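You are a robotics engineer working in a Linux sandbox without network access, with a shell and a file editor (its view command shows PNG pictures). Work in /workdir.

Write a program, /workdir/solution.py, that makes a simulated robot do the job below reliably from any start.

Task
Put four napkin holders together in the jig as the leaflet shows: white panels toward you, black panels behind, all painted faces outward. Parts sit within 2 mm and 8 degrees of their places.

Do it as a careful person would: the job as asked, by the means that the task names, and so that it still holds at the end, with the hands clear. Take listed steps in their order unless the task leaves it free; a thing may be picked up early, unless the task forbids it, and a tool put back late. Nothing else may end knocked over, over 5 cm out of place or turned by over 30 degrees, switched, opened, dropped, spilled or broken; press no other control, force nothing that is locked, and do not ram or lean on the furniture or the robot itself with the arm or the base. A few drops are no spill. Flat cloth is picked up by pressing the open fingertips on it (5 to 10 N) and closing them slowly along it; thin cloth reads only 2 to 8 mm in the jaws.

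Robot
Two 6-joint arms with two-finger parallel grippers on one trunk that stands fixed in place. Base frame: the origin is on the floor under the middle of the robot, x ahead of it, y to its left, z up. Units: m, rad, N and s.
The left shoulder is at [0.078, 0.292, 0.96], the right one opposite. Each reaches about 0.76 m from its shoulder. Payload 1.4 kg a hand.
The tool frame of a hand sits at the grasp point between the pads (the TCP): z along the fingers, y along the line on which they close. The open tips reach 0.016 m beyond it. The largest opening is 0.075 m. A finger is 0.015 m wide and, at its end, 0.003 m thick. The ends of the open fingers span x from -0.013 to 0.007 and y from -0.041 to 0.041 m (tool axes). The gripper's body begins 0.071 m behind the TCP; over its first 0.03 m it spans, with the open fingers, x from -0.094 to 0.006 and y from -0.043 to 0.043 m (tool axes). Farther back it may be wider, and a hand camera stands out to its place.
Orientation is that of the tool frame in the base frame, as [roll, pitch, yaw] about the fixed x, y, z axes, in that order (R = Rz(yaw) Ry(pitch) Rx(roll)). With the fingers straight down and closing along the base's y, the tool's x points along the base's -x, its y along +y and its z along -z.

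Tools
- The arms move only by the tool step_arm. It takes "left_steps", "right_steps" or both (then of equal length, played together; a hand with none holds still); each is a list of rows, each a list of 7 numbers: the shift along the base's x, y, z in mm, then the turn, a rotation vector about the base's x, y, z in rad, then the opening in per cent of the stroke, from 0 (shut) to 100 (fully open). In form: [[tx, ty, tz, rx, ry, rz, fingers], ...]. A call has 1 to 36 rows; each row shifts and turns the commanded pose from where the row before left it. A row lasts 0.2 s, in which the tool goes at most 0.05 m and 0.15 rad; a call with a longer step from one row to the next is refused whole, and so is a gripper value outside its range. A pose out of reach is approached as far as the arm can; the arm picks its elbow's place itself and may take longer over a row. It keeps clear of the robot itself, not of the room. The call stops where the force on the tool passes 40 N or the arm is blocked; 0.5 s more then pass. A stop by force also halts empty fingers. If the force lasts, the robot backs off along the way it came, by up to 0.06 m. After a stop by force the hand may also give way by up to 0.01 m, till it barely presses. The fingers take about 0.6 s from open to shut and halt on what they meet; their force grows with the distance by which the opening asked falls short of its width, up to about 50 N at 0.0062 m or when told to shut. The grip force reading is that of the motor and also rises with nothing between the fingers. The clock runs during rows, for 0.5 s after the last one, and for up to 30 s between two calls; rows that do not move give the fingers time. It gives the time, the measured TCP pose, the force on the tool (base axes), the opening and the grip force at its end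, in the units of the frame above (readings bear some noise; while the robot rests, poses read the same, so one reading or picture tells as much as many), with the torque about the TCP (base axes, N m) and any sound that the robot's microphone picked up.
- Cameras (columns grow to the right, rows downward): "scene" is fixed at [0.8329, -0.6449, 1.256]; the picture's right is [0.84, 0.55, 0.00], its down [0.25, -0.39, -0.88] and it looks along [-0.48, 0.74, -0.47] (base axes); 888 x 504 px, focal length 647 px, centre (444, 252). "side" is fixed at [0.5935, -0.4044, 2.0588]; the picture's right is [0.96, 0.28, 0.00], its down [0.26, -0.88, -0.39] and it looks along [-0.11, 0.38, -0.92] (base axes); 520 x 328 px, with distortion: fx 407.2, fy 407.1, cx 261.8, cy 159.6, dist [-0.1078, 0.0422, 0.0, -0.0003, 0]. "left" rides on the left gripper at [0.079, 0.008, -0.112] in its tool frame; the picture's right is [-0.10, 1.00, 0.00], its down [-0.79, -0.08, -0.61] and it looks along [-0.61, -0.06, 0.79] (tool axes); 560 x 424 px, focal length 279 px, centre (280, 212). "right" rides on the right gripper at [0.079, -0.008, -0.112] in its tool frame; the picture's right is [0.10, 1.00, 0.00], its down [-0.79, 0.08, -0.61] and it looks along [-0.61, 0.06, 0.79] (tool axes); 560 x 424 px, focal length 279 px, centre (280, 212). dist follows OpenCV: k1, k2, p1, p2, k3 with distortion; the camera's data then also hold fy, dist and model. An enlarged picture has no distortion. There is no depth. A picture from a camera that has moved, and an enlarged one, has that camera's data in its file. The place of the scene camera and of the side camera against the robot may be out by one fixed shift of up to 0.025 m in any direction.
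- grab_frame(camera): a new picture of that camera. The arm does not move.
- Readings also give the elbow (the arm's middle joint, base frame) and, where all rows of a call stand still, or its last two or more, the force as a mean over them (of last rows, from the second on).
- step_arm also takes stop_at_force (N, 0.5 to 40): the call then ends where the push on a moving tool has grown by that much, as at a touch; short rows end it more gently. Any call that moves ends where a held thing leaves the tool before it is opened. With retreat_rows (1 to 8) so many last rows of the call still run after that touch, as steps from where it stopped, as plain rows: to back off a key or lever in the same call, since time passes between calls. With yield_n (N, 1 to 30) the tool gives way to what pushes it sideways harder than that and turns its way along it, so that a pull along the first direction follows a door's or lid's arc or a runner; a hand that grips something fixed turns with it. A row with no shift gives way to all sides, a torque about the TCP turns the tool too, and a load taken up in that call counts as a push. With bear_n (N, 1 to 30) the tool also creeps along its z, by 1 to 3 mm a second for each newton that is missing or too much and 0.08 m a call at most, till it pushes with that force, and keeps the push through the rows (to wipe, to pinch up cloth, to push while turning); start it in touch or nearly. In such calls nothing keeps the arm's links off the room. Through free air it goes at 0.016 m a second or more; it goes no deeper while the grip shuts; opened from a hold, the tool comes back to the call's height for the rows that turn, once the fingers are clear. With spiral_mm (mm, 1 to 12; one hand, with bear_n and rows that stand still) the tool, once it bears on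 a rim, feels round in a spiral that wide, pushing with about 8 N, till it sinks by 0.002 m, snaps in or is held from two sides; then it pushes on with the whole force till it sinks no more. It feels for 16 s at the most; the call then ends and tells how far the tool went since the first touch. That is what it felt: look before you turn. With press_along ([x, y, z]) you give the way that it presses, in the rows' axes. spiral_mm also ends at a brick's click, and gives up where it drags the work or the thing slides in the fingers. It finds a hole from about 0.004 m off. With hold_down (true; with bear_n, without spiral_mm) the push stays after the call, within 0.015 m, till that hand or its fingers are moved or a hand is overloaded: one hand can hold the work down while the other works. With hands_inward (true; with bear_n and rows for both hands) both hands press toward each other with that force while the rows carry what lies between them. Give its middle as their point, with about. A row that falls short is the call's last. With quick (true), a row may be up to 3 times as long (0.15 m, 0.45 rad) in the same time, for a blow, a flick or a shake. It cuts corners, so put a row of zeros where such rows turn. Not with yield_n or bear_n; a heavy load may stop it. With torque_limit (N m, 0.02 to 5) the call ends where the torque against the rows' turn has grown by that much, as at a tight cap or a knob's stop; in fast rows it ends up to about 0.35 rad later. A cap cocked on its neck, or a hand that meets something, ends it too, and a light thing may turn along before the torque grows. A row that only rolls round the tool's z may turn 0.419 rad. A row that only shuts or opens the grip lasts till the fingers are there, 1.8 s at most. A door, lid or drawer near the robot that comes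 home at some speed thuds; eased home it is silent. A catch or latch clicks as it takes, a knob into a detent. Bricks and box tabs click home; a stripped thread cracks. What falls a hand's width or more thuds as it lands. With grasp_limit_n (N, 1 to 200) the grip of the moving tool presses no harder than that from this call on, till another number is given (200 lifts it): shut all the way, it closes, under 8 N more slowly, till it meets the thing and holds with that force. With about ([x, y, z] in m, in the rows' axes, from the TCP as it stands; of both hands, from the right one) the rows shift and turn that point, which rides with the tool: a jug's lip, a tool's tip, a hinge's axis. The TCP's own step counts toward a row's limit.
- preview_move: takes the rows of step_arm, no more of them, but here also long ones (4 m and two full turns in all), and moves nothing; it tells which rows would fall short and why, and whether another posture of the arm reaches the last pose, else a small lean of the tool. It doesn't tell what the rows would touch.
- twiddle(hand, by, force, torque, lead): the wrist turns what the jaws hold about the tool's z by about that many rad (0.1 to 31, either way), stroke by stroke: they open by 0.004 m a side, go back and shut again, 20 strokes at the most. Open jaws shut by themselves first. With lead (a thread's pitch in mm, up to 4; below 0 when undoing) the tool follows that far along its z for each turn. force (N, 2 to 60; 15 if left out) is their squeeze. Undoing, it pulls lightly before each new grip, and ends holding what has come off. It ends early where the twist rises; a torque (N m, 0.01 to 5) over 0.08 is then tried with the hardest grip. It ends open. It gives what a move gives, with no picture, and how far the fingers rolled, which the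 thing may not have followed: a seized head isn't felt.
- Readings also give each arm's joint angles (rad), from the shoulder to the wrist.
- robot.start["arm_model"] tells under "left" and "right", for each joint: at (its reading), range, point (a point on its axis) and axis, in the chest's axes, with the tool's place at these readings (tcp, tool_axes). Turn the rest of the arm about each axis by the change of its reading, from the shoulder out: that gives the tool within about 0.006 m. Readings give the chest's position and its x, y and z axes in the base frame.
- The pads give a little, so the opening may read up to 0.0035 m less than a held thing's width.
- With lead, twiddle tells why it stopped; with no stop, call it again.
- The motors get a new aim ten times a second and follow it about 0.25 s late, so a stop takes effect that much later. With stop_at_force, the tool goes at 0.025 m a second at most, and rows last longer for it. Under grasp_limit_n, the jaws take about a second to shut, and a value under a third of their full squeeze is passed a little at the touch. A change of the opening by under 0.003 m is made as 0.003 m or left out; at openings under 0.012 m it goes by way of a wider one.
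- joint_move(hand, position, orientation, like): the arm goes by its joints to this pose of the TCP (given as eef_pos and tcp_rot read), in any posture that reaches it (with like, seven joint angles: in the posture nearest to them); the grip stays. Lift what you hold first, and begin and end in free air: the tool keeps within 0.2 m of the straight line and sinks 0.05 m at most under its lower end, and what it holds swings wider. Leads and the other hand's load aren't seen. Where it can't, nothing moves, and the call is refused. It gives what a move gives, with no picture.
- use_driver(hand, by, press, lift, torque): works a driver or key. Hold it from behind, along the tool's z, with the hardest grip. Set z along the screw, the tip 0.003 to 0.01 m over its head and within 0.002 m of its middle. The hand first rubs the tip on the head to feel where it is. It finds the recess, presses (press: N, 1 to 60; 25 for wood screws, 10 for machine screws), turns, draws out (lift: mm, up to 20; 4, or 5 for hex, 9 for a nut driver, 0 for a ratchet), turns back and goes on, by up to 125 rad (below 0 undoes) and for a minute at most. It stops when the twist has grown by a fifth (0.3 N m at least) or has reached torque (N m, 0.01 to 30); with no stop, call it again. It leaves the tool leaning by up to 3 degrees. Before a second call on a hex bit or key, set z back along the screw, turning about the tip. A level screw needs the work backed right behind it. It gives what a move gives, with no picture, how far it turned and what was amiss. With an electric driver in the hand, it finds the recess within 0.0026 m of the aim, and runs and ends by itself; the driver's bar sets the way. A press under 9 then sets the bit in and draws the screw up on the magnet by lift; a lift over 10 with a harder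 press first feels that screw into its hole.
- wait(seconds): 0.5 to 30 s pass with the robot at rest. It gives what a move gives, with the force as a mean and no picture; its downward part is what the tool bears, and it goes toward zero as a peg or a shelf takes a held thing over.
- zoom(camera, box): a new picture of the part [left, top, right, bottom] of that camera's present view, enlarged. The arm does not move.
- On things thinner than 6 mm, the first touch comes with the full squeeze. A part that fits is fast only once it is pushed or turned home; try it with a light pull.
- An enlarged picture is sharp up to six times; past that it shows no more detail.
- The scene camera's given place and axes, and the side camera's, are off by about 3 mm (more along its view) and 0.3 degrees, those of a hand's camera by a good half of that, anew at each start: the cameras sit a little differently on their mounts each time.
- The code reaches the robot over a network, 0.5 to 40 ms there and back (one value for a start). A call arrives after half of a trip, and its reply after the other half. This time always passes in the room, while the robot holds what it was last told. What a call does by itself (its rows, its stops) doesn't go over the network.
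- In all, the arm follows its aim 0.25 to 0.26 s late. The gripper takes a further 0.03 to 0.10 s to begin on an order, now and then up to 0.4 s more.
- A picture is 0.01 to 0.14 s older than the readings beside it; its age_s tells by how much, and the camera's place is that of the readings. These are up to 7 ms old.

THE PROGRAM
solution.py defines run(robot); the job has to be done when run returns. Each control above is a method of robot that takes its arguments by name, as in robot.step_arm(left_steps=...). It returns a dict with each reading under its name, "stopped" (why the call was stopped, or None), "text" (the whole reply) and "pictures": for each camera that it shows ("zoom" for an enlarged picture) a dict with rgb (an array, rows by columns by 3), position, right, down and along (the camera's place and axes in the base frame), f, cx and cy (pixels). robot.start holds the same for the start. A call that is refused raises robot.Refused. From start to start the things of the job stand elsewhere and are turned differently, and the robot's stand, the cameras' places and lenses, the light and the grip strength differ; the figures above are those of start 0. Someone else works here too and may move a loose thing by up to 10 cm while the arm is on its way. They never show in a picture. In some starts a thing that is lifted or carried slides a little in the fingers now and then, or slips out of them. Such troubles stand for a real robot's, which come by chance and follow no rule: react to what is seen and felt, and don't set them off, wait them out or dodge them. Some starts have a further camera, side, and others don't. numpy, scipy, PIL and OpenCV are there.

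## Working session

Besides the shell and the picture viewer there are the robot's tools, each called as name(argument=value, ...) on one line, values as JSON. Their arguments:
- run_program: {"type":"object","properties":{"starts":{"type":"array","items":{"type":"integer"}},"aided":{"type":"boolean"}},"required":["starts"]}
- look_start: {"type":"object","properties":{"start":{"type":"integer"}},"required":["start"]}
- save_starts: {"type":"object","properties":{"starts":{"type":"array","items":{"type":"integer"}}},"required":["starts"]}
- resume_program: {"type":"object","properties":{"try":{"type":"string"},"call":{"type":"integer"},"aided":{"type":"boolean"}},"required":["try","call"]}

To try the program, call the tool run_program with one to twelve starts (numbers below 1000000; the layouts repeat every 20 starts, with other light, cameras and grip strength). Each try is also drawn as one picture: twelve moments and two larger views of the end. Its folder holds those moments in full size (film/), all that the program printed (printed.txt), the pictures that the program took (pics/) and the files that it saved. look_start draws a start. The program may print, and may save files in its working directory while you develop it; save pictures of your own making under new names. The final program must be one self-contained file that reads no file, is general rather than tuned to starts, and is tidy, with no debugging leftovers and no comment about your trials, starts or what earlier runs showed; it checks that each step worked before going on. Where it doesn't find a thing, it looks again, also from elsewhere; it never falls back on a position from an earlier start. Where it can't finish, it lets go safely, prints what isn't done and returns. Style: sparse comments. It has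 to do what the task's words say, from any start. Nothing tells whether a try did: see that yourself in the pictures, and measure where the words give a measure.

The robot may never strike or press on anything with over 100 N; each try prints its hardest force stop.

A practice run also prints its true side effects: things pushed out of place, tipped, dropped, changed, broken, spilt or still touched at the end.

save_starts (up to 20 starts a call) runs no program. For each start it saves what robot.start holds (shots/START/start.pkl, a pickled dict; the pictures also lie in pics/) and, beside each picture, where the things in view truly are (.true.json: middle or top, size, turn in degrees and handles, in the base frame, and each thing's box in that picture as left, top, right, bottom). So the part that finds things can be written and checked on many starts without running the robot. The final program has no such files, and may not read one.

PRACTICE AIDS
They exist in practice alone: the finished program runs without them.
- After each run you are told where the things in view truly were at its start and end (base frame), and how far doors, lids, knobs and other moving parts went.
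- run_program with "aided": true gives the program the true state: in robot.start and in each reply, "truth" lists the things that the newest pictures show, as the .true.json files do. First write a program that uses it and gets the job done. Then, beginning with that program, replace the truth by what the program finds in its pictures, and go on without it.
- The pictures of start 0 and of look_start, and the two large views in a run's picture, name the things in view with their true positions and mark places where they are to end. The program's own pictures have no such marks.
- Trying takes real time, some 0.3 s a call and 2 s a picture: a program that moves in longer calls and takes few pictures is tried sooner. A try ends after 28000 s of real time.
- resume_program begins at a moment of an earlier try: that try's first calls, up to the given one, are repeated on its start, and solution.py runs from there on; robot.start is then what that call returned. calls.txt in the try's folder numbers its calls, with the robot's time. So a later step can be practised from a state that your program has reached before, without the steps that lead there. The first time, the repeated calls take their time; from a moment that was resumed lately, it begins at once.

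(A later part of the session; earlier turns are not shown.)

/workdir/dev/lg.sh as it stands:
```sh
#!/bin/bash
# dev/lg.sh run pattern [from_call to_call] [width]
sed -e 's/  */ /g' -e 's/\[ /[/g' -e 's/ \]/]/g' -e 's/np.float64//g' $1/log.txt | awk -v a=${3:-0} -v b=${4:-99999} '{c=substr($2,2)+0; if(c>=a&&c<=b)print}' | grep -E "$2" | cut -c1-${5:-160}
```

run_program(starts=[222,242,229,249,212,232,215,227,219,226])

```text
start 222: the program ran to its end; ended at 1211 s after 441 calls; force stops 3, the hardest at 40 N; side effects: none; picture: runs/050_start222/film.png
truly, at the start (base frame, m): white panel middle [0.257, 0.158, 0.783], turned -45.0 degrees; white panel middle [0.291, 0.192, 0.783], turned -45.0 degrees; white panel middle [0.324, 0.226, 0.783], turned -45.0 degrees; white panel middle [0.358, 0.26, 0.783], turned -45.0 degrees; white base middle [0.437, 0.162, 0.759], turned -116.0 degrees; white base middle [0.354, 0.347, 0.743], turned -23.0 degrees; black panel middle [0.582, -0.168, 0.783], turned -45.0 degrees; black panel middle [0.616, -0.134, 0.783], turned -45.0 degrees; black panel middle [0.65, -0.1, 0.783], turned -45.0 degrees; black panel middle [0.683, -0.066, 0.783], turned -45.0 degrees; white base middle [0.559, -0.26, 0.743], turned -125.0 degrees; white base middle [0.72, -0.305, 0.756], turned -87.0 degrees; leaflet middle [0.688, 0.185, 0.873], turned -52.0 degrees
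truly, at the end (base frame, m): white panel middle [0.257, 0.158, 0.783], turned -45.0 degrees; white panel middle [0.291, 0.192, 0.783], turned -45.0 degrees; white panel middle [0.324, 0.226, 0.783], turned -45.0 degrees; white panel middle [0.358, 0.26, 0.783], turned -45.0 degrees; white base middle [0.458, 0.123, 0.755], turned 135.0 degrees; white base middle [0.483, -0.032, 0.755], turned -45.0 degrees; black panel middle [0.582, -0.168, 0.783], turned -45.0 degrees; black panel middle [0.616, -0.134, 0.783], turned -45.0 degrees; black panel middle [0.65, -0.1, 0.783], turned -45.0 degrees; black panel middle [0.683, -0.066, 0.783], turned -45.0 degrees; white base middle [0.392, 0.059, 0.755], turned -45.0 degrees; white base middle [0.548, 0.033, 0.755], turned 135.0 degrees
DONE
cpu 339 setbacks: ['c77 a base part is not to be found', 'c325 the right arm is held back']

start 242: the program ran to its end; ended at 484 s after 273 calls; force stops 0; side effects: none; picture: runs/050_start242/film.png
truly, at the start (base frame, m): white panel middle [0.257, 0.158, 0.783], turned -45.0 degrees; white panel middle [0.291, 0.192, 0.783], turned -45.0 degrees; white panel middle [0.325, 0.226, 0.783], turned -45.0 degrees; white panel middle [0.358, 0.26, 0.783], turned -45.0 degrees; white base middle [0.437, 0.162, 0.759], turned -116.0 degrees; white base middle [0.354, 0.347, 0.743], turned -23.0 degrees; black panel middle [0.582, -0.168, 0.783], turned -45.0 degrees; black panel middle [0.616, -0.134, 0.783], turned -45.0 degrees; black panel middle [0.649, -0.1, 0.783], turned -45.0 degrees; black panel middle [0.683, -0.066, 0.783], turned -45.0 degrees; white base middle [0.559, -0.26, 0.743], turned -125.0 degrees; white base middle [0.719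, -0.305, 0.756], turned -87.0 degrees; leaflet middle [0.688, 0.185, 0.873], turned -52.0 degrees
truly, at the end (base frame, m): white panel middle [0.257, 0.158, 0.783], turned -45.0 degrees; white panel middle [0.291, 0.192, 0.783], turned -45.0 degrees; white panel middle [0.325, 0.226, 0.783], turned -45.0 degrees; white panel middle [0.358, 0.26, 0.783], turned -45.0 degrees; white base middle [0.392, 0.058, 0.755], turned 135.0 degrees; white base middle [0.549, 0.033, 0.755], turned -45.0 degrees; black panel middle [0.582, -0.168, 0.783], turned -45.0 degrees; black panel middle [0.616, -0.134, 0.783], turned -45.0 degrees; black panel middle [0.649, -0.1, 0.783], turned -45.0 degrees; black panel middle [0.683, -0.066, 0.783], turned -45.0 degrees; white base middle [0.484, -0.032, 0.755], turned 135.0 degrees; white base middle [0.458, 0.124, 0.755], turned -45.0 degrees
DONE
cpu 96 setbacks: []

start 229: the program ran to its end; ended at 475 s after 232 calls; force stops 0; side effects: none; picture: runs/050_start229/film.png
truly, at the start (base frame, m): white panel middle [0.257, 0.158, 0.783], turned -45.0 degrees; white panel middle [0.291, 0.192, 0.783], turned -45.0 degrees; white panel middle [0.325, 0.226, 0.783], turned -45.0 degrees; white panel middle [0.358, 0.26, 0.783], turned -45.0 degrees; white base middle [0.329, 0.384, 0.743], turned -72.0 degrees; white base middle [0.397, 0.09, 0.759], turned 140.0 degrees; black panel middle [0.582, -0.168, 0.783], turned -45.0 degrees; black panel middle [0.616, -0.134, 0.783], turned -45.0 degrees; black panel middle [0.649, -0.1, 0.783], turned -45.0 degrees; black panel middle [0.683, -0.066, 0.783], turned -45.0 degrees; white base middle [0.598, -0.015, 0.759], turned -125.0 degrees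; white base middle [0.44, -0.157, 0.743], turned 51.0 degrees; leaflet middle [0.668, 0.261, 0.873], turned -48.0 degrees
truly, at the end (base frame, m): white panel middle [0.257, 0.158, 0.783], turned -45.0 degrees; white panel middle [0.291, 0.192, 0.783], turned -45.0 degrees; white panel middle [0.325, 0.226, 0.783], turned -45.0 degrees; white panel middle [0.358, 0.26, 0.783], turned -45.0 degrees; white base middle [0.458, 0.123, 0.755], turned -45.0 degrees; white base middle [0.392, 0.058, 0.755], turned 135.0 degrees; black panel middle [0.582, -0.168, 0.783], turned -45.0 degrees; black panel middle [0.616, -0.134, 0.783], turned -45.0 degrees; black panel middle [0.649, -0.1, 0.783], turned -45.0 degrees; black panel middle [0.683, -0.066, 0.783], turned -45.0 degrees; white base middle [0.484, -0.032, 0.755], turned 135.0 degrees; white base middle [0.548, 0.033, 0.755], turned -45.0 degrees
DONE
cpu 95 setbacks: []

start 249: the program ran to its end; ended at 405 s after 213 calls; force stops 0; side effects: none; picture: runs/050_start249/film.png
truly, at the start (base frame, m): white panel middle [0.257, 0.158, 0.783], turned -45.0 degrees; white panel middle [0.291, 0.192, 0.783], turned -45.0 degrees; white panel middle [0.325, 0.226, 0.783], turned -45.0 degrees; white panel middle [0.358, 0.26, 0.783], turned -45.0 degrees; white base middle [0.329, 0.384, 0.743], turned -72.0 degrees; white base middle [0.397, 0.09, 0.759], turned 140.0 degrees; black panel middle [0.582, -0.168, 0.783], turned -45.0 degrees; black panel middle [0.616, -0.134, 0.783], turned -45.0 degrees; black panel middle [0.649, -0.1, 0.783], turned -45.0 degrees; black panel middle [0.683, -0.066, 0.783], turned -45.0 degrees; white base middle [0.598, -0.015, 0.759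], turned -125.0 degrees; white base middle [0.44, -0.157, 0.743], turned 51.0 degrees; leaflet middle [0.668, 0.261, 0.873], turned -48.0 degrees
truly, at the end (base frame, m): white panel middle [0.257, 0.158, 0.783], turned -45.0 degrees; white panel middle [0.291, 0.192, 0.783], turned -45.0 degrees; white panel middle [0.325, 0.226, 0.783], turned -45.0 degrees; white panel middle [0.358, 0.26, 0.783], turned -45.0 degrees; white base middle [0.458, 0.124, 0.755], turned -45.0 degrees; white base middle [0.393, 0.059, 0.755], turned 135.0 degrees; black panel middle [0.582, -0.168, 0.783], turned -45.0 degrees; black panel middle [0.616, -0.134, 0.783], turned -45.0 degrees; black panel middle [0.649, -0.1, 0.783], turned -45.0 degrees; black panel middle [0.683, -0.066, 0.783], turned -45.0 degrees; white base middle [0.483, -0.032, 0.755], turned 135.0 degrees; white base middle [0.549, 0.033, 0.755], turned -45.0 degrees
DONE
cpu 63 setbacks: []

start 212: the program ran to its end; ended at 783 s after 359 calls; force stops 0; side effects: none; picture: runs/050_start212/film.png
truly, at the start (base frame, m): white panel middle [0.257, 0.158, 0.783], turned -45.0 degrees; white panel middle [0.291, 0.192, 0.783], turned -45.0 degrees; white panel middle [0.325, 0.226, 0.783], turned -45.0 degrees; white panel middle [0.358, 0.26, 0.783], turned -45.0 degrees; white base middle [0.281, 0.016, 0.743], turned -67.0 degrees; white base middle [0.238, 0.344, 0.758], turned -47.0 degrees; black panel middle [0.582, -0.168, 0.783], turned -45.0 degrees; black panel middle [0.616, -0.134, 0.783], turned -45.0 degrees; black panel middle [0.649, -0.1, 0.783], turned -45.0 degrees; black panel middle [0.683, -0.066, 0.783], turned -45.0 degrees; white base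 middle [0.756, -0.299, 0.752], turned -47.0 degrees; white base middle [0.455, -0.18, 0.743], turned 121.0 degrees; leaflet middle [0.703, 0.261, 0.873], turned -57.0 degrees
truly, at the end (base frame, m): white panel middle [0.257, 0.158, 0.783], turned -45.0 degrees; white panel middle [0.291, 0.192, 0.783], turned -45.0 degrees; white panel middle [0.325, 0.226, 0.783], turned -45.0 degrees; white panel middle [0.358, 0.26, 0.783], turned -45.0 degrees; white base middle [0.393, 0.058, 0.755], turned -45.0 degrees; white base middle [0.458, 0.124, 0.755], turned -45.0 degrees; black panel middle [0.582, -0.168, 0.783], turned -45.0 degrees; black panel middle [0.616, -0.134, 0.783], turned -45.0 degrees; black panel middle [0.649, -0.1, 0.783], turned -45.0 degrees; black panel middle [0.683, -0.066, 0.783], turned -45.0 degrees; white base middle [0.548, 0.033, 0.755], turned -45.0 degrees; white base middle [0.483, -0.031, 0.755], turned -45.0 degrees
DONE
cpu 179 setbacks: ['c71 a base part is not to be found']

start 232: the program ran to its end; ended at 828 s after 340 calls; force stops 0; side effects: none; picture: runs/050_start232/film.png
truly, at the start (base frame, m): white panel middle [0.257, 0.158, 0.783], turned -45.0 degrees; white panel middle [0.291, 0.192, 0.783], turned -45.0 degrees; white panel middle [0.325, 0.226, 0.783], turned -45.0 degrees; white panel middle [0.358, 0.26, 0.783], turned -45.0 degrees; white base middle [0.281, 0.016, 0.743], turned -67.0 degrees; white base middle [0.238, 0.344, 0.758], turned -47.0 degrees; black panel middle [0.582, -0.168, 0.783], turned -45.0 degrees; black panel middle [0.616, -0.134, 0.783], turned -45.0 degrees; black panel middle [0.649, -0.1, 0.783], turned -45.0 degrees; black panel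 middle [0.683, -0.066, 0.783], turned -45.0 degrees; white base middle [0.756, -0.299, 0.752], turned -47.0 degrees; white base middle [0.455, -0.18, 0.743], turned 121.0 degrees
truly, at the end (base frame, m): white panel middle [0.257, 0.158, 0.783], turned -45.0 degrees; white panel middle [0.291, 0.192, 0.783], turned -45.0 degrees; white panel middle [0.325, 0.226, 0.783], turned -45.0 degrees; white panel middle [0.358, 0.26, 0.783], turned -45.0 degrees; white base middle [0.393, 0.058, 0.755], turned -45.0 degrees; white base middle [0.458, 0.124, 0.755], turned -45.0 degrees; black panel middle [0.582, -0.168, 0.783], turned -45.0 degrees; black panel middle [0.616, -0.134, 0.783], turned -45.0 degrees; black panel middle [0.649, -0.1, 0.783], turned -45.0 degrees; black panel middle [0.683, -0.066, 0.783], turned -45.0 degrees; white base middle [0.548, 0.033, 0.755], turned -45.0 degrees; white base middle [0.483, -0.031, 0.755], turned -45.0 degrees
DONE
cpu 193 setbacks: ['c236 a base part is not to be found']

start 215: the program ran to its end; ended at 380 s after 211 calls; force stops 0; side effects: none; picture: runs/050_start215/film.png
truly, at the start (base frame, m): white panel middle [0.257, 0.158, 0.783], turned -45.0 degrees; white panel middle [0.291, 0.192, 0.783], turned -45.0 degrees; white panel middle [0.324, 0.226, 0.783], turned -45.0 degrees; white panel middle [0.358, 0.26, 0.783], turned -45.0 degrees; white base middle [0.333, 0.041, 0.757], turned 53.0 degrees; white base middle [0.471, 0.118, 0.759], turned -94.0 degrees; black panel middle [0.582, -0.168, 0.783], turned -45.0 degrees; black panel middle [0.616, -0.134, 0.783], turned -45.0 degrees; black panel middle [0.65, -0.1, 0.783], turned -45.0 degrees; black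 panel middle [0.683, -0.066, 0.783], turned -45.0 degrees; white base middle [0.708, -0.32, 0.755], turned -68.0 degrees; white base middle [0.545, -0.247, 0.743], turned -162.0 degrees; leaflet middle [0.714, 0.203, 0.873], turned -62.0 degrees
truly, at the end (base frame, m): white panel middle [0.257, 0.158, 0.783], turned -45.0 degrees; white panel middle [0.291, 0.192, 0.783], turned -45.0 degrees; white panel middle [0.324, 0.226, 0.783], turned -45.0 degrees; white panel middle [0.358, 0.26, 0.783], turned -45.0 degrees; white base middle [0.392, 0.058, 0.755], turned 135.0 degrees; white base middle [0.457, 0.123, 0.755], turned -45.0 degrees; black panel middle [0.582, -0.168, 0.783], turned -45.0 degrees; black panel middle [0.616, -0.134, 0.783], turned -45.0 degrees; black panel middle [0.65, -0.1, 0.783], turned -45.0 degrees; black panel middle [0.683, -0.066, 0.783], turned -45.0 degrees; white base middle [0.549, 0.033, 0.755], turned -45.0 degrees; white base middle [0.483, -0.032, 0.755], turned 135.0 degrees
DONE
cpu 61 setbacks: []

start 227: the program ran to its end; ended at 625 s after 317 calls; force stops 0; side effects: none; picture: runs/050_start227/film.png
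truly, at the start (base frame, m): white panel middle [0.393, -0.07, 0.783], turned -90.0 degrees; white panel middle [0.441, -0.07, 0.783], turned -90.0 degrees; white panel middle [0.489, -0.07, 0.783], turned -90.0 degrees; white panel middle [0.537, -0.07, 0.783], turned -90.0 degrees; white base middle [0.602, 0.063, 0.743], turned -112.0 degrees; white base middle [0.511, 0.075, 0.758], turned -92.0 degrees; black panel middle [0.392, -0.53, 0.783], turned -90.0 degrees; black panel middle [0.44, -0.53, 0.783], turned -90.0 degrees; black panel middle [0.488, -0.53, 0.783], turned -90.0 degrees; black panel middle [0.536, -0.53, 0.783], turned -90.0 degrees; white base middle [0.415, -0.758, 0.751], turned -91.0 degrees; white base middle [0.59, -0.693, 0.751], turned -169.0 degrees
truly, at the end (base frame, m): white panel middle [0.393, -0.07, 0.783], turned -90.0 degrees; white panel middle [0.441, -0.07, 0.783], turned -90.0 degrees; white panel middle [0.489, -0.07, 0.783], turned -90.0 degrees; white panel middle [0.537, -0.07, 0.783], turned -90.0 degrees; white base middle [0.51, -0.364, 0.755], turned 90.0 degrees; white base middle [0.419, -0.236, 0.755], turned -90.0 degrees; black panel middle [0.392, -0.53, 0.783], turned -90.0 degrees; black panel middle [0.44, -0.53, 0.783], turned -90.0 degrees; black panel middle [0.488, -0.53, 0.783], turned -90.0 degrees; black panel middle [0.536, -0.53, 0.783], turned -90.0 degrees; white base middle [0.511, -0.236, 0.755], turned 90.0 degrees; white base middle [0.419, -0.365, 0.755], turned 90.0 degrees
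DONE
cpu 107 setbacks: []

start 219: the program ran to its end; ended at 784 s after 341 calls; force stops 0; side effects: none; picture: runs/050_start219/film.png
truly, at the start (base frame, m): white panel middle [0.257, 0.158, 0.783], turned -45.0 degrees; white panel middle [0.291, 0.192, 0.783], turned -45.0 degrees; white panel middle [0.325, 0.226, 0.783], turned -45.0 degrees; white panel middle [0.358, 0.26, 0.783], turned -45.0 degrees; white base middle [0.436, 0.117, 0.759], turned -99.0 degrees; white base middle [0.238, 0.344, 0.758], turned -47.0 degrees; black panel middle [0.582, -0.168, 0.783], turned -45.0 degrees; black panel middle [0.616, -0.134, 0.783], turned -45.0 degrees; black panel middle [0.649, -0.1, 0.783], turned -45.0 degrees; black panel middle [0.683, -0.066, 0.783], turned -45.0 degrees; white base middle [0.495, -0.075, 0.759], turned 173.0 degrees; white base middle [0.803, -0.261, 0.751], turned 69.0 degrees; leaflet middle [0.582, 0.251, 0.873], turned -37.0 degrees
truly, at the end (base frame, m): white panel middle [0.257, 0.158, 0.783], turned -45.0 degrees; white panel middle [0.291, 0.192, 0.783], turned -45.0 degrees; white panel middle [0.325, 0.226, 0.783], turned -45.0 degrees; white panel middle [0.358, 0.26, 0.783], turned -45.0 degrees; white base middle [0.392, 0.058, 0.755], turned -45.0 degrees; white base middle [0.458, 0.124, 0.755], turned -45.0 degrees; black panel middle [0.582, -0.168, 0.783], turned -45.0 degrees; black panel middle [0.615, -0.135, 0.783], turned -45.0 degrees; black panel middle [0.65, -0.099, 0.783], turned -45.0 degrees; black panel middle [0.683, -0.066, 0.783], turned -45.0 degrees; white base middle [0.483, -0.033, 0.755], turned 135.0 degrees; white base middle [0.548, 0.033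, 0.755], turned 135.0 degrees; leaflet middle [0.582, 0.251, 0.873], turned -37.0 degrees
DONE
cpu 158 setbacks: ['c227 a base part is not to be found', 'c244 a base part is no longer where it was', 'c288 a base part is no longer where it was']

start 226: the program ran to its end; ended at 519 s after 257 calls; force stops 0; side effects: none; picture: runs/050_start226/film.png
truly, at the start (base frame, m): white panel middle [0.257, 0.158, 0.783], turned -45.0 degrees; white panel middle [0.291, 0.192, 0.783], turned -45.0 degrees; white panel middle [0.324, 0.226, 0.783], turned -45.0 degrees; white panel middle [0.358, 0.26, 0.783], turned -45.0 degrees; white base middle [0.277, 0.419, 0.743], turned 151.0 degrees; white base middle [0.237, 0.344, 0.758], turned -46.0 degrees; black panel middle [0.582, -0.168, 0.783], turned -45.0 degrees; black panel middle [0.616, -0.134, 0.783], turned -45.0 degrees; black panel middle [0.65, -0.1, 0.783], turned -45.0 degrees; black panel middle [0.683, -0.066, 0.783], turned -45.0 degrees; white base middle [0.667, -0.249, 0.756], turned 142.0 degrees; white base middle [0.487, -0.169, 0.743], turned -145.0 degrees; leaflet middle [0.566, 0.269, 0.873], turned -51.0 degrees
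truly, at the end (base frame, m): white panel middle [0.257, 0.158, 0.783], turned -45.0 degrees; white panel middle [0.291, 0.192, 0.783], turned -45.0 degrees; white panel middle [0.324, 0.226, 0.783], turned -45.0 degrees; white panel middle [0.358, 0.26, 0.783], turned -45.0 degrees; white base middle [0.393, 0.059, 0.755], turned 135.0 degrees; white base middle [0.458, 0.124, 0.755], turned -45.0 degrees; black panel middle [0.582, -0.168, 0.783], turned -45.0 degrees; black panel middle [0.616, -0.134, 0.783], turned -45.0 degrees; black panel middle [0.65, -0.1, 0.783], turned -45.0 degrees; black panel middle [0.683, -0.066, 0.783], turned -45.0 degrees; white base middle [0.549, 0.033, 0.755], turned 135.0 degrees; white base middle [0.484, -0.032, 0.755], turned 135.0 degrees; leaflet middle [0.566, 0.269, 0.873], turned -51.0 degrees
DONE
cpu 101 setbacks: ['c127 a base part is no longer where it was']
```

```bash
cd /workdir && wc -l parts/* && for s in 222 212 232 219; do echo "== $s"; dev/lg.sh runs/050_start$s "SETBACK|STOP" | head -20; done
```

```text
    85 parts/a_head.py
   174 parts/b_shapes.py
   249 parts/c_vision.py
   361 parts/d_arm.py
   470 parts/e_cell.py
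   418 parts/f_plan.py
   498 parts/g_job.py
  2255 total
== 222
 333.8 c77 SETBACK a base part is not to be found
 883.0 c321 STOP stopped in row 3 (right hand): the force on the tool passed its limit at 40 N (the readings are from after the stop); the commanded pose is now
 884.4 c323 STOP stopped in row 2 (right hand): the force on the tool passed its limit at 40 N (the readings are from after the stop); the commanded pose is now
 885.6 c325 SETBACK the right arm is held back
 887.6 c326 STOP stopped in row 8 (right hand): the force on the tool passed its limit at 40 N (the readings are from after the stop); the commanded pose is now
== 212
 301.6 c71 SETBACK a base part is not to be found
== 232
 578.3 c236 SETBACK a base part is not to be found
== 219
 548.6 c227 SETBACK a base part is not to be found
 602.5 c244 SETBACK a base part is no longer where it was
 689.2 c288 SETBACK a base part is no longer where it was
```

```bash
cd /workdir && cat parts/e_cell.py
```

```text
# ---------------------------------------------------------------- finding things

FIELD = np.stack(np.meshgrid(np.arange(-0.57, 0.57, 0.003), np.arange(-0.23, 0.3, 0.003), 0.012), -1)[:, :, 0]
CORNERS = np.array([(1, 1, 0), (-1, 1, 0), (-1, -1, 0), (1, -1, 0)])
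RACKS = [(kind, shift(x, y, 0.0115)) for kind, x in (("white", -0.23), ("black", 0.23))
         for y in (-0.072, -0.024, 0.024, 0.072)]


class Part(Body):
    def __init__(self, kind, T, racked=False):
        super().__init__(SHAPES[kind], T)
        self.kind, self.skin = kind, SKINS[kind]
        self.racked, self.seat = racked, None
        self.half = np.array([50, 25, 2.75] if kind == "base" else [50, 34.5, 1.45]) * MM

    @property
    def top(self):
        """The frame of the face that looks up."""
        return max((self.T @ face for face in FACES[self.kind]), key=lambda T: T[2, 2])

    @property
    def underside(self):
        """Points all over the lower face, in the frame of the top."""
        return grid(np.linspace(-1, 1, 25), np.linspace(-1, 1, 13), -1).T * (self.half * [1, 1, 2] - [1.5 * MM, 1.5 * MM, 0])

    @property
    def on_table(self):
        return self.top[2, 3] < 2 * self.half[2] + 2 * MM

    def level(self):
        """The nearest pose in which the faces are level."""
        top = self.top
        return shift(*top[:3, 3]) @ rot("z", math.atan2(top[1, 0], top[0, 0])) @ inv(top) @ self.T


def matches(layers, points, reach, count):
    """Level poses, best first, at which score maps are high on some areas of a pattern and low on others.

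    A layer is a map and a function that gives these two areas from the pattern's |x| and |y|.
    """
    pitch = points[0, 1, 0] - points[0, 0, 0]
    x, y = np.meshgrid(*[np.arange(-int(reach / pitch), int(reach / pitch) + 1) * pitch] * 2)
    angles = np.arange(0, math.pi, 5 * DEG)
    merits = np.zeros((len(angles), *points.shape[:2]))
    for merit, c, s in zip(merits, np.cos(angles), np.sin(angles)):
        for score, areas in layers:
            high, low = areas(abs(c * x + s * y), abs(c * y - s * x))
            kernel = 0.65 * high / high.sum() - 0.35 * low / low.sum()
            merit += cv2.filter2D(np.float32(score), -1, kernel, borderType=cv2.BORDER_CONSTANT)
    for _ in range(count):
        k, row, column = np.unravel_index(merits.argmax(), merits.shape)
        yield shift(*points[row, column]) @ rot("z", angles[k]), merits[k, row, column]
        merits[:, norm(points - points[row, column], axis=2) < 0.04] = -1


def framed(half_length, half_width, band):
    def areas(x, y):
        beyond = np.maximum(x - half_length, y - half_width)
        return beyond < 0, (beyond >= 0) & (beyond < band)
    return areas


def bare_table(x, y):
    covered = (y < 0.092) & ((x < 0.135) | (abs(x - 0.23) < 0.063) | (abs(x - 0.375) < 0.045))
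    return (x < 0.47) & (y < 0.15) & ~covered, covered


def tone(rgb):
    """Colour features in which shade counts for less than hue."""
    r, g, b = np.moveaxis(np.log(np.asarray(rgb) + 10.0), -1, 0)
    return np.stack([r - g, b - g, 0.5 * g], -1)


def likeness(seen, expected, colour):
    """From -1 where a pixel looks as expected to 1 where it has this colour."""
    seen, expected, colour = tone(seen), tone(expected), tone(colour)
    contrast = ((colour - expected) ** 2).sum(-1)
    score = (((seen - expected) ** 2).sum(-1) - ((seen - colour) ** 2).sum(-1)) / (contrast + 1e-6)
    return np.clip(1.5 * score, -1, 1) * (contrast > 0.04)


def balanced(view):
    """The picture, scaled so that the table has its usual green."""
    pixels = view.rgb[::4, ::4].reshape(-1, 3)
    green = pixels[(pixels[:, 1] > 1.2 * pixels[:, 0]) & (pixels[:, 1] > 1.12 * pixels[:, 2]) & (pixels[:, 1] > 40)]
    return GREEN / np.percentile(green, 60, axis=0) if len(green) > 100 else np.ones(3)


def streaks(image):
    """For each of twelve bearings, how plainly a straight edge runs through each pixel."""
    x, y = np.meshgrid(*[np.arange(-12, 13)] * 2)
    shade, strength = np.log(image + 15), []
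    for bearing in np.arange(12) * 15 * DEG:
        c, s = math.cos(bearing), math.sin(bearing)
        kernel = (c * y - s * x) * np.exp(-((c * y - s * x) / 1.6) ** 2 - ((c * x + s * y) / 9) ** 2)
        strength.append(norm(cv2.filter2D(shade, -1, kernel / kernel[kernel > 0].sum()), axis=2))
    strength = np.array(strength)
    return np.clip(strength / 0.2 - 0.8, 0, 1) * (strength > 0.8 * strength.max(0))


class Traces:
    """The edges in a picture that the known things do not account for."""
    MOOT = 0.25

    def __init__(self, view, scene):
        pixels = np.stack(np.meshgrid(*(np.arange(n, dtype=float) for n in view.size)), -1)
        self.view = view
        self.depth, colour, owner = view.cast(pixels, scene + view.covers)
        foreign = maximum_filter((owner == 1) | (owner >= len(scene)) | view.overshoots(pixels, self.depth), 9)
        moot = maximum_filter(streaks(colour) > 0.3, (1, 7, 7)) | foreign
        fresh = np.float32(streaks(view.rgb) * ~moot)
        self.maps = {width: np.maximum(uniform_filter(maximum_filter(fresh, (1, width, width)), (1, width // 2, width // 2)),
                                       self.MOOT * moot) for width in (19, 11, 5)}

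    def match(self, corners, width):
        """How well the picture bears out each of these outlines; zero where it tells nothing."""
        share = (np.arange(6)[:, None] + 0.5) / 6
        pixels, depth = self.view.project(corners)
        points = np.float32(np.concatenate([pixels, depth[..., None]], -1))
        sides = np.roll(points, -1, axis=1) - points
        bearing = np.rint(np.arctan2(sides[..., 1], sides[..., 0]) / (15 * DEG)).astype(int)[..., None] % 12
        (a, b), (c, d) = np.moveaxis(sides[:, :2, :2], 0, -1)
        broad = np.minimum(abs(a * d - b * c) / (a * a + b * b + c * c + d * d + 1) / 0.15, 1)
        points = points[:, :, None] + share * sides[:, :, None]
        column, row = np.moveaxis(np.clip(points[..., :2], 0, self.view.size - 1).astype(int), -1, 0)
        shown = self.view.holds(points[..., :2]) & (points[..., 2] < self.depth[row, column] + 4 * MM)
        return broad * np.mean(shown * (self.maps[width][bearing, row, column] - self.MOOT), axis=(1, 2))


def outlines(traces, half, spots):
    """Poses, best first, of a rectangle with these half sides that lies or leans near the spots and fits the traces."""
    def merit(poses, width):
        points = carry(poses, CORNERS * half)
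        return sum(trace.match(points, width) for trace in traces) + 30 * np.minimum(points[..., 2].min(1) + 2 * MM, 0)

    poses = []
    for batch in np.array_split(spots, len(spots) // 20000):
        heading, spin = random.uniform(-math.pi, math.pi, (2, len(batch)))
        tries = rot("z", heading) @ rot("x", random.uniform(0, 1.25, len(batch)) ** 2)
        tries = tries @ rot("z", np.where(random.uniform(size=len(batch)) < 0.5, 0, spin))
        tries[:, :3, 3] = batch - carry(tries, CORNERS * half)[..., 2].min(1, keepdims=True) * [0, 0, 1]
        poses.append(tries[np.argsort(-merit(tries, 19))[:60]])
    poses = np.vstack(poses)
    for width, count in ((19, 400), (11, 150), (5, 60)):
        for _ in range(6):
            steps = random.normal(size=(len(poses), 24, 6)) * random.uniform(size=(len(poses), 24, 1)) * width
            steps[:, 0] = 0
            tries = np.repeat(poses, 24, axis=0)
            tries[:, :3, 3] += steps[..., :3].reshape(-1, 3) * 0.4 * MM
            tries[:, :3, :3] = Rotation.from_rotvec(steps[..., 3:].reshape(-1, 3) * 0.6 * DEG).as_matrix() @ tries[:, :3, :3]
            merits = merit(tries, width).reshape(-1, 24)
            poses = tries[np.arange(len(poses)) * 24 + merits.argmax(1)]
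        poses = poses[np.argsort(-merits.max(1))[:count]]
    poses = poses[merit(poses, 5) > 0.35]
    while len(poses):
        yield poses[0]
        same = (norm((poses - poses[0])[:, :3, 3], axis=1) < 0.01) & (abs(poses[:, :3, 2] @ poses[0, :3, 2]) > 0.97)
        poses = poses[~same]


def looks_right(part, views, scene):
    """Whether the pictures show paint and raw board on those faces of a part that should have them."""
    votes = [np.zeros(0, bool)]
    for view, (face, raw) in itertools.product(views, zip(FACES[part.kind], (False, True))):
        points = carry(part.T @ face, grid(np.linspace(-0.85, 0.85, 12), np.linspace(-0.8, 0.8, 8), 0).T * part.half)
        points = points[view.shows(points, scene + [part])]
        sight = (view.T - part.T @ face)[:3, 3]
        if len(points) > 20 and (part.T @ face)[:3, 2] @ sight > 0.25 * norm(sight):
            r, _, b = (view.sample(view.project(points)[0][None])[0] * balanced(view)).T
            votes.append(np.full(len(points), (np.mean(r + 8 > 1.55 * (b + 8)) > 0.7) == raw))
    votes = np.concatenate(votes)
    return len(votes) > 0 and votes.mean() > 0.7


class Cell:
    """The robot, and all that is known of what stands before it."""

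    def __init__(self, robot):
        self.robot, self.rig = robot, None
        self.chest = shift(*robot.start["chest position"])
        self.unseen = np.where(abs(FIELD[..., 0]) < 0.48, 1, 0.2)
        self.hints = np.zeros_like(self.unseen)
        self.station = Body(station_solids())
        self.leaflet = Body(leaflet_solids(330), shift(y=0.11))
        self.arms = left, right = Arm(self, "left"), Arm(self, "right")
        left.other, right.other = right, left
        self.parts = [Part(kind, T, racked=True) for kind, T in RACKS]

    def note(self, reply):
        for arm in self.arms:
            before = arm.q
            arm.read(reply)
            if self.rig:
                self.rig.moved(arm, arm.q - before)
        self.sync()
        for arm in self.arms:
            if arm.load and arm.opening < max(1 * MM, arm.width - 8 * MM):
                part, arm.load = arm.load, None
                self.lose(part)

    def forget(self, part):
        """Count a part as missing, most likely near where it last was."""
        self.parts.remove(part)
        self.unseen = 0.1 + np.exp(-(norm(FIELD[..., :2] - part.T[:2, 3], axis=2) / 0.1) ** 2) * 5

    def lose(self, part):
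        self.forget(part)
        raise Setback(f"a {part.kind} part is no longer where it was")

    def wait(self, seconds):
        self.note(self.robot.wait(seconds=seconds))

    def sync(self):
        for arm in self.arms:
            if arm.load:
                arm.load.T = arm.tool @ inv(arm.grasp)

    def shoot(self, camera, box=None):
        if box is None:
            return View(self.robot.grab_frame(camera=camera)["pictures"][camera])
        return View(self.robot.zoom(camera=camera, box=[float(x) for x in box])["pictures"]["zoom"])

    def scene(self, *without):
        held = [arm.load for arm in self.arms]
        return [self.station, self.leaflet] + [part for part in self.parts if part not in held + list(without)]

    def trunk(self):
        return Body(TRUNK, self.rig.floor() @ self.chest)

    def obstacles(self, arm, *without):
        load = [arm.other.load] if arm.other.load and arm.other.load not in without else []
        return self.scene(*without) + [self.trunk()] + arm.other.bodies() + load

    def spot_station(self, view, doubt):
        """The station's pose in the robot's base frame, if this picture shows it."""
        points = np.stack(np.meshgrid(np.arange(0.1, 1.0, 0.005), np.arange(-0.8, 0.8, 0.005), TABLE_HEIGHT + 0.014), -1)
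        points, view.T = points[:, :, 0], view.stated
        pixels, depth = view.project(points)
        r, g, b = np.moveaxis(view.sample(pixels) * balanced(view), -1, 0)
        wood = (r > 1.05 * g) & (g > 0.7 * r) & (b < 0.65 * r) & (r > 90)
        shown = view.holds(pixels) & (depth > 0)
        layers = [(np.where(wood, 1, -1) * shown, framed(0.135, 0.095, 0.03)),
                  (np.where((g > 1.15 * r) & (g > 1.1 * b), 1.5, -1.5) * shown, bare_table)]
        for T, _ in matches(layers, points, 0.5, 4):
            T = T @ shift(z=-0.014) @ rot("z", 0 if T[:2, 1] @ T[:2, 3] > 0 else math.pi)
            view.T = inv(T) @ view.stated
            whole = Body(self.station.solids + [moved(solid, part.T) for part in self.parts for solid in part.solids])
            for prior in (doubt, spread(3, 1)):
                result = fit_body([view], whole, [], prior)
            found = T @ whole.T
            if result.share > 0.45 and result.count > 120:
                return shift(*found[:2, 3], TABLE_HEIGHT) @ rot("z", math.atan2(found[1, 0], found[0, 0]))
        return None

    def find_station(self):
        station = self.spot_station(View(self.robot.start["pictures"]["scene"]), spread(12, (0.4, 0.4, 2)))
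        rough = station is None
        for swing in (0, -0.5, 0.5):
            for arm in self.arms:
                if station is None:
                    arm.sweep(arm.rest * [0, 1, 1, 1, 1, 1] + [swing, 0.2, -0.2, -0.3, 0, 0])
                    station = self.spot_station(self.shoot(arm.side), spread(10, 3))
        if station is None:
            raise Setback("the jig is not to be seen")
        self.rig = Rig(station, rough)

    def scene_view(self):
        view = self.shoot("scene")
        view.T = self.rig.floor() @ view.stated
        view.covers = [body for arm in self.arms for body in arm.bodies()] + [self.trunk()]
        view.placed = fit_camera(view, [self.station], self.scene(), spread(14, 0.4)).share > 0.45
        return view

    def find_leaflet(self, views):
        x, y, yaw = grid(np.arange(-0.16, 0.17, 0.01), np.arange(0.09, 0.33, 0.008), np.arange(-24, 25, 3) * DEG)
        tries = shift(x, y) @ rot("z", yaw)
        along, up = grid(np.linspace(-0.2, 0.2, 9), [0.03, 0.1, 0.2, 0.35, 0.6])
        face = np.c_[along, up * 0.134, up * 0.265]
        beside = np.vstack([face[abs(along) > 0.19] * [1.1, 1, 1], face[up < 0.05] * [1, 0, 0] - [0, 0.01, 0]])
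        merit = 0
        for view in views:
            pixels = np.stack(np.meshgrid(*(np.arange(0, n, 4.0) for n in view.size)), -1)
            score = likeness(view.sample(pixels) * balanced(view), GREEN, WHITE) * (view.cast(pixels, view.covers)[2] < 0)
            for points, sign in ((face, 1), (beside, -1)):
                pixels, depth = view.project(carry(tries, points))
                column, row = np.moveaxis(np.clip(pixels, 0, view.size - 4).astype(int) // 4, -1, 0)
                merit += sign * (score[row, column] * view.holds(pixels) * (depth > 0)).mean(1)
        scene, most = [body for body in self.scene() if body is not self.leaflet], 30
        for T in (tries[np.argmax(merit)], self.leaflet.T):
            leaflet = Body(leaflet_solids(), T)
            result = fit_body(views, leaflet, scene, spread((12, 6, 0.5), (0.2, 0.2, 2)))
            if result.share > 0.4 and result.count > most:
                self.leaflet, most = leaflet, result.count

    def loose(self, kind=None):
        return [part for part in self.scene()[2:] if not part.seat and kind in (None, part.kind)]

    def refit(self, part, views, priors, others=()):
        """Correct a part's pose from pictures: True if it is there, False if it is gone, None if it is hidden.

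        Wider priors are tried only where the first fit is poor, and other poses to start from where all fail.
        """
        before, held, best = part.T, [arm.load for arm in self.arms if arm.load], None
        scene = self.scene() + held
        # An empty pocket has the outline of a lying base.
        least, count = 0.6 if part.kind == "base" and part not in held else 0.45, 20
        for prior in priors:
            part.T = before
            result = fit_body(views, part, scene, prior)
            if result.share > least and result.count > count:
                best, least, count = part.T, result.share + 0.1, result.count
                if result.share > 0.65:
                    break
        for part.T in others if best is None else ():
            other = fit_body(views, part, scene, priors[-1])
            if other.share > 0.6 and other.count > count:
                best, count = part.T, other.count
                if other.share > 0.85:
                    break
        part.T = before if best is None else best
        return True if best is not None else False if result.against > 35 and result.share < 0.33 else None

    def ground(self, part, view):
        """One picture tells distance poorly: slide a lying part along the line of sight till it rests on something."""
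        if part.top[2, 2] > math.cos(1.5 * DEG):
            part.T = part.level()
        sight = (part.top - view.T)[:3, 3]
        if part.top[2, 2] < 0.8 or sight[2] > -0.2 * norm(sight):
            return
        slides = np.arange(5, -12, -0.25)[:, None] * MM * sight / sight[2]
        touching = clearance(carry(part.top, part.underside) + slides[:, None], 0, self.scene(part)) < 0.1 * MM
        if touching.any() and not touching[0]:
            before, part.T = part.T, shift(*slides[touching.argmax()]) @ part.T
            if not self.refit(part, [view], [spread((2, 2, 0.1), (0.1, 0.1, 2))]):
                part.T = before

    def missing(self):
        return [kind for kind in SHAPES if sum(part.kind == kind for part in self.parts) < 4]

    def try_lying(self, view, kind, face, T):
        """The part of this kind that lies with this face up about where the picture shows T, if there is one."""
        ray = np.r_[(T - view.T)[:3, 3] / (T - view.T)[2, 3], 0, 0, 0]
        best, most = None, 55
        for turn in [0] if kind == "base" else [0, math.pi]:
            for height in np.arange(0.003, 0.04, 0.001):
                part = Part(kind, nudged(T, ray * (height - T[2, 3])) @ rot("z", turn) @ inv(face))
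                if clearance(carry(part.T, part.skin)[None], 0, self.scene()[:1] + self.loose("base"))[0] > -0.5 * MM:
                    break
            fit_body([view], part, self.scene(), spread((4, 4, 1), (8, 8, 4), T) + np.outer(ray, ray) * (6 * MM) ** 2)
            result = fit_body([view], part, self.scene(), spread(2, 4))
            middle = (part.T @ face)[None, None, :3, 3]
            known = clearance(middle, 0, self.parts)[0] < 2 * MM or clearance(middle, 0, self.loose(kind))[0] < 10 * MM
            if result.share > (0.7 if kind == "base" else 0.6) and result.count > most and not known:
                best, most = part, result.count
        # A shaded tray or rack can pass for a panel, but it has no edges beyond the known ones.
        if best and kind != "base" and Traces(view, self.scene()).match(carry(best.top[None], CORNERS * best.half), 5)[0] < 0.2:
            return None
        return best

    def signs(self, view):
        """Where a picture shows the table, and how much it looks there like each face of each missing kind."""
        pixels, depth = view.project(FIELD)
        met, expected, owner = view.cast(pixels, self.scene() + view.covers)
        visible = view.holds(pixels) & (depth > 0) & (met > depth - 0.03) & (owner < len(self.scene())) & (owner != 1)
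        seen = view.sample(pixels) * balanced(view)
        return visible, [(kind, face, likeness(seen, expected, colour) * visible)
                         for kind in self.missing() for face, colour in zip(FACES[kind], (PAINT[kind], WOOD))]

    def tally(self, view):
        """Note how much of the table this picture covers, and where it hints at a missing part."""
        visible, signs = self.signs(view)
        covered = minimum_filter(visible & (FIELD[..., 1] > TABLE_EDGE), 5)
        self.unseen *= np.where(covered, 0.25, 1)
        self.hints *= ~covered
        for *_, score in signs:
            self.hints = np.maximum(self.hints, covered * minimum_filter(score, 5))

    def discover(self, view):
        """Update the loose parts from this picture."""
        for part in self.loose():
            if not part.racked and self.refit(part, [view], [spread(2, 2), spread(5, 5)]) is False:
                self.parts.remove(part)
        for kind, face, score in self.signs(view)[1]:
            for T, merit in matches([(score, framed(0.05, 0.025 if kind == "base" else 0.035, 0.012))], FIELD, 0.081, 5):
                if merit < 0.33 or kind not in self.missing():
                    break
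                self.parts += filter(None, [self.try_lying(view, kind, face, T)])
        for part in self.loose():
            if not part.racked and view.shows(part.top[None, :3, 3], self.scene())[0]:
                self.ground(part, view)
        self.tally(view)

    def rummage(self, views, around, haunts):
        """Seek the missing parts by their outlines, however they lie or lean, and in the haunts that they may slide into."""
        scene = self.scene()
        traces = [Traces(view, scene) for view in views]
        spots = around * [1, 1, 0] + random.uniform((-1, -1, 0), 1, (200000, 3)) ** [1, 1, 3] * [0.13, 0.13, 0.09]
        for kind in self.missing():
            part, best, most = Part(kind, np.eye(4)), None, 50
            middle = FACES[kind][0] @ shift(z=-part.half[2])
            flips, turns = grid((0, math.pi), [0] if kind == "base" else (0, math.pi))
            ways = rot("x", flips) @ rot("z", turns) @ inv(middle)
            tries = [T @ way for T in itertools.islice(outlines(traces, part.half, spots), 5) for way in ways]

            def plausible():
                known = clearance((part.T @ middle)[None, None, :3, 3], 0, self.parts)[0] < 2 * MM
                return not known and looks_right(part, views, scene)

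            for part.T in tries + [T for owner, T in haunts if owner == kind]:
                if plausible():
                    for prior in (spread(3, 4), spread(1, 1.5)):
                        result = fit_body(views, part, scene, prior)
                    free = clearance(carry(part.T, part.skin)[None], 0, scene[1:])[0]
                    log("   CAND", six(part.T), "%.2f %d %.1f" % (result.share, result.count, free / MM))
                    if free > -5 * MM and result.share > 0.62 and result.count * result.share > most and plausible():
                        best, most = part.T, result.count * result.share
            if best is not None:
                self.parts.append(Part(kind, best))

    def nearest_arms(self, point):
        return sorted(self.arms, key=lambda arm: norm((self.rig.floor() @ arm.root)[:2, 3] - point[:2]) + bool(arm.load))

    def search(self, haunts):
        """Look over the table for the missing parts, first where they are most likely."""
        views, overview = [], self.scene_view()
        if overview.placed:
            self.tally(overview)
        for count in range(14):
            worth = self.unseen * (1 + 200 * self.hints) * (FIELD[..., 1] < 0.2) * (FIELD[..., 1] > TABLE_EDGE)
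            worth = cv2.GaussianBlur(worth, (0, 0), 20, borderType=cv2.BORDER_CONSTANT)
            spot = FIELD[np.unravel_index(worth.argmax(), worth.shape)]
            self.unseen *= np.where(norm(FIELD - spot, axis=2) < 0.08, 0.5, 1)
            # From above, a panel that stands shows only its edge.
            slanted = count % 2 and "base" not in self.missing()
            facing = np.array([0, -slanted, 1.0]) + random.normal(size=3) * [0.3, 0.2, 0]
            for arm in self.nearest_arms(spot):
                with contextlib.suppress(Setback):
                    arm.other.park()
                    view = arm.face([spot * [1, 1, 0] + [0, 0, 0.04]], span=(0.23, 0.3), facing=facing)
                    self.discover(view)
                    views += [view] if view.placed else []
                    break
            if self.missing() and len(views) > 1:
                self.rummage(views[-3:], spot, haunts)
            if not self.missing():
                return
        raise Setback(f"a {self.missing()[0]} part is not to be found")

    def survey(self):
        """Find the jig and the leaflet, and teach each hand's camera where it is."""
        self.find_station()
        views = [view for view in [self.scene_view()] if view.placed]
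        if views:
            self.find_leaflet(views)
        for arm in self.nearest_arms(np.zeros(3))[::-1]:
            for attempt in range(4):
                arm.other.park()
                view = arm.face([[0, 0, 0.04]], span=(0.3, 0.36))
                if view.placed and not arm.calibrated:
                    self.discover(view)
                    arm.calibrate()
                    view = arm.locate()
                if view.placed and (arm.calibrated or attempt > 1):
                    break
            else:
                raise Setback(f"the {arm.side} hand's camera does not make out the jig")
            views.append(view)
            self.find_leaflet(views)
            self.discover(view)
```

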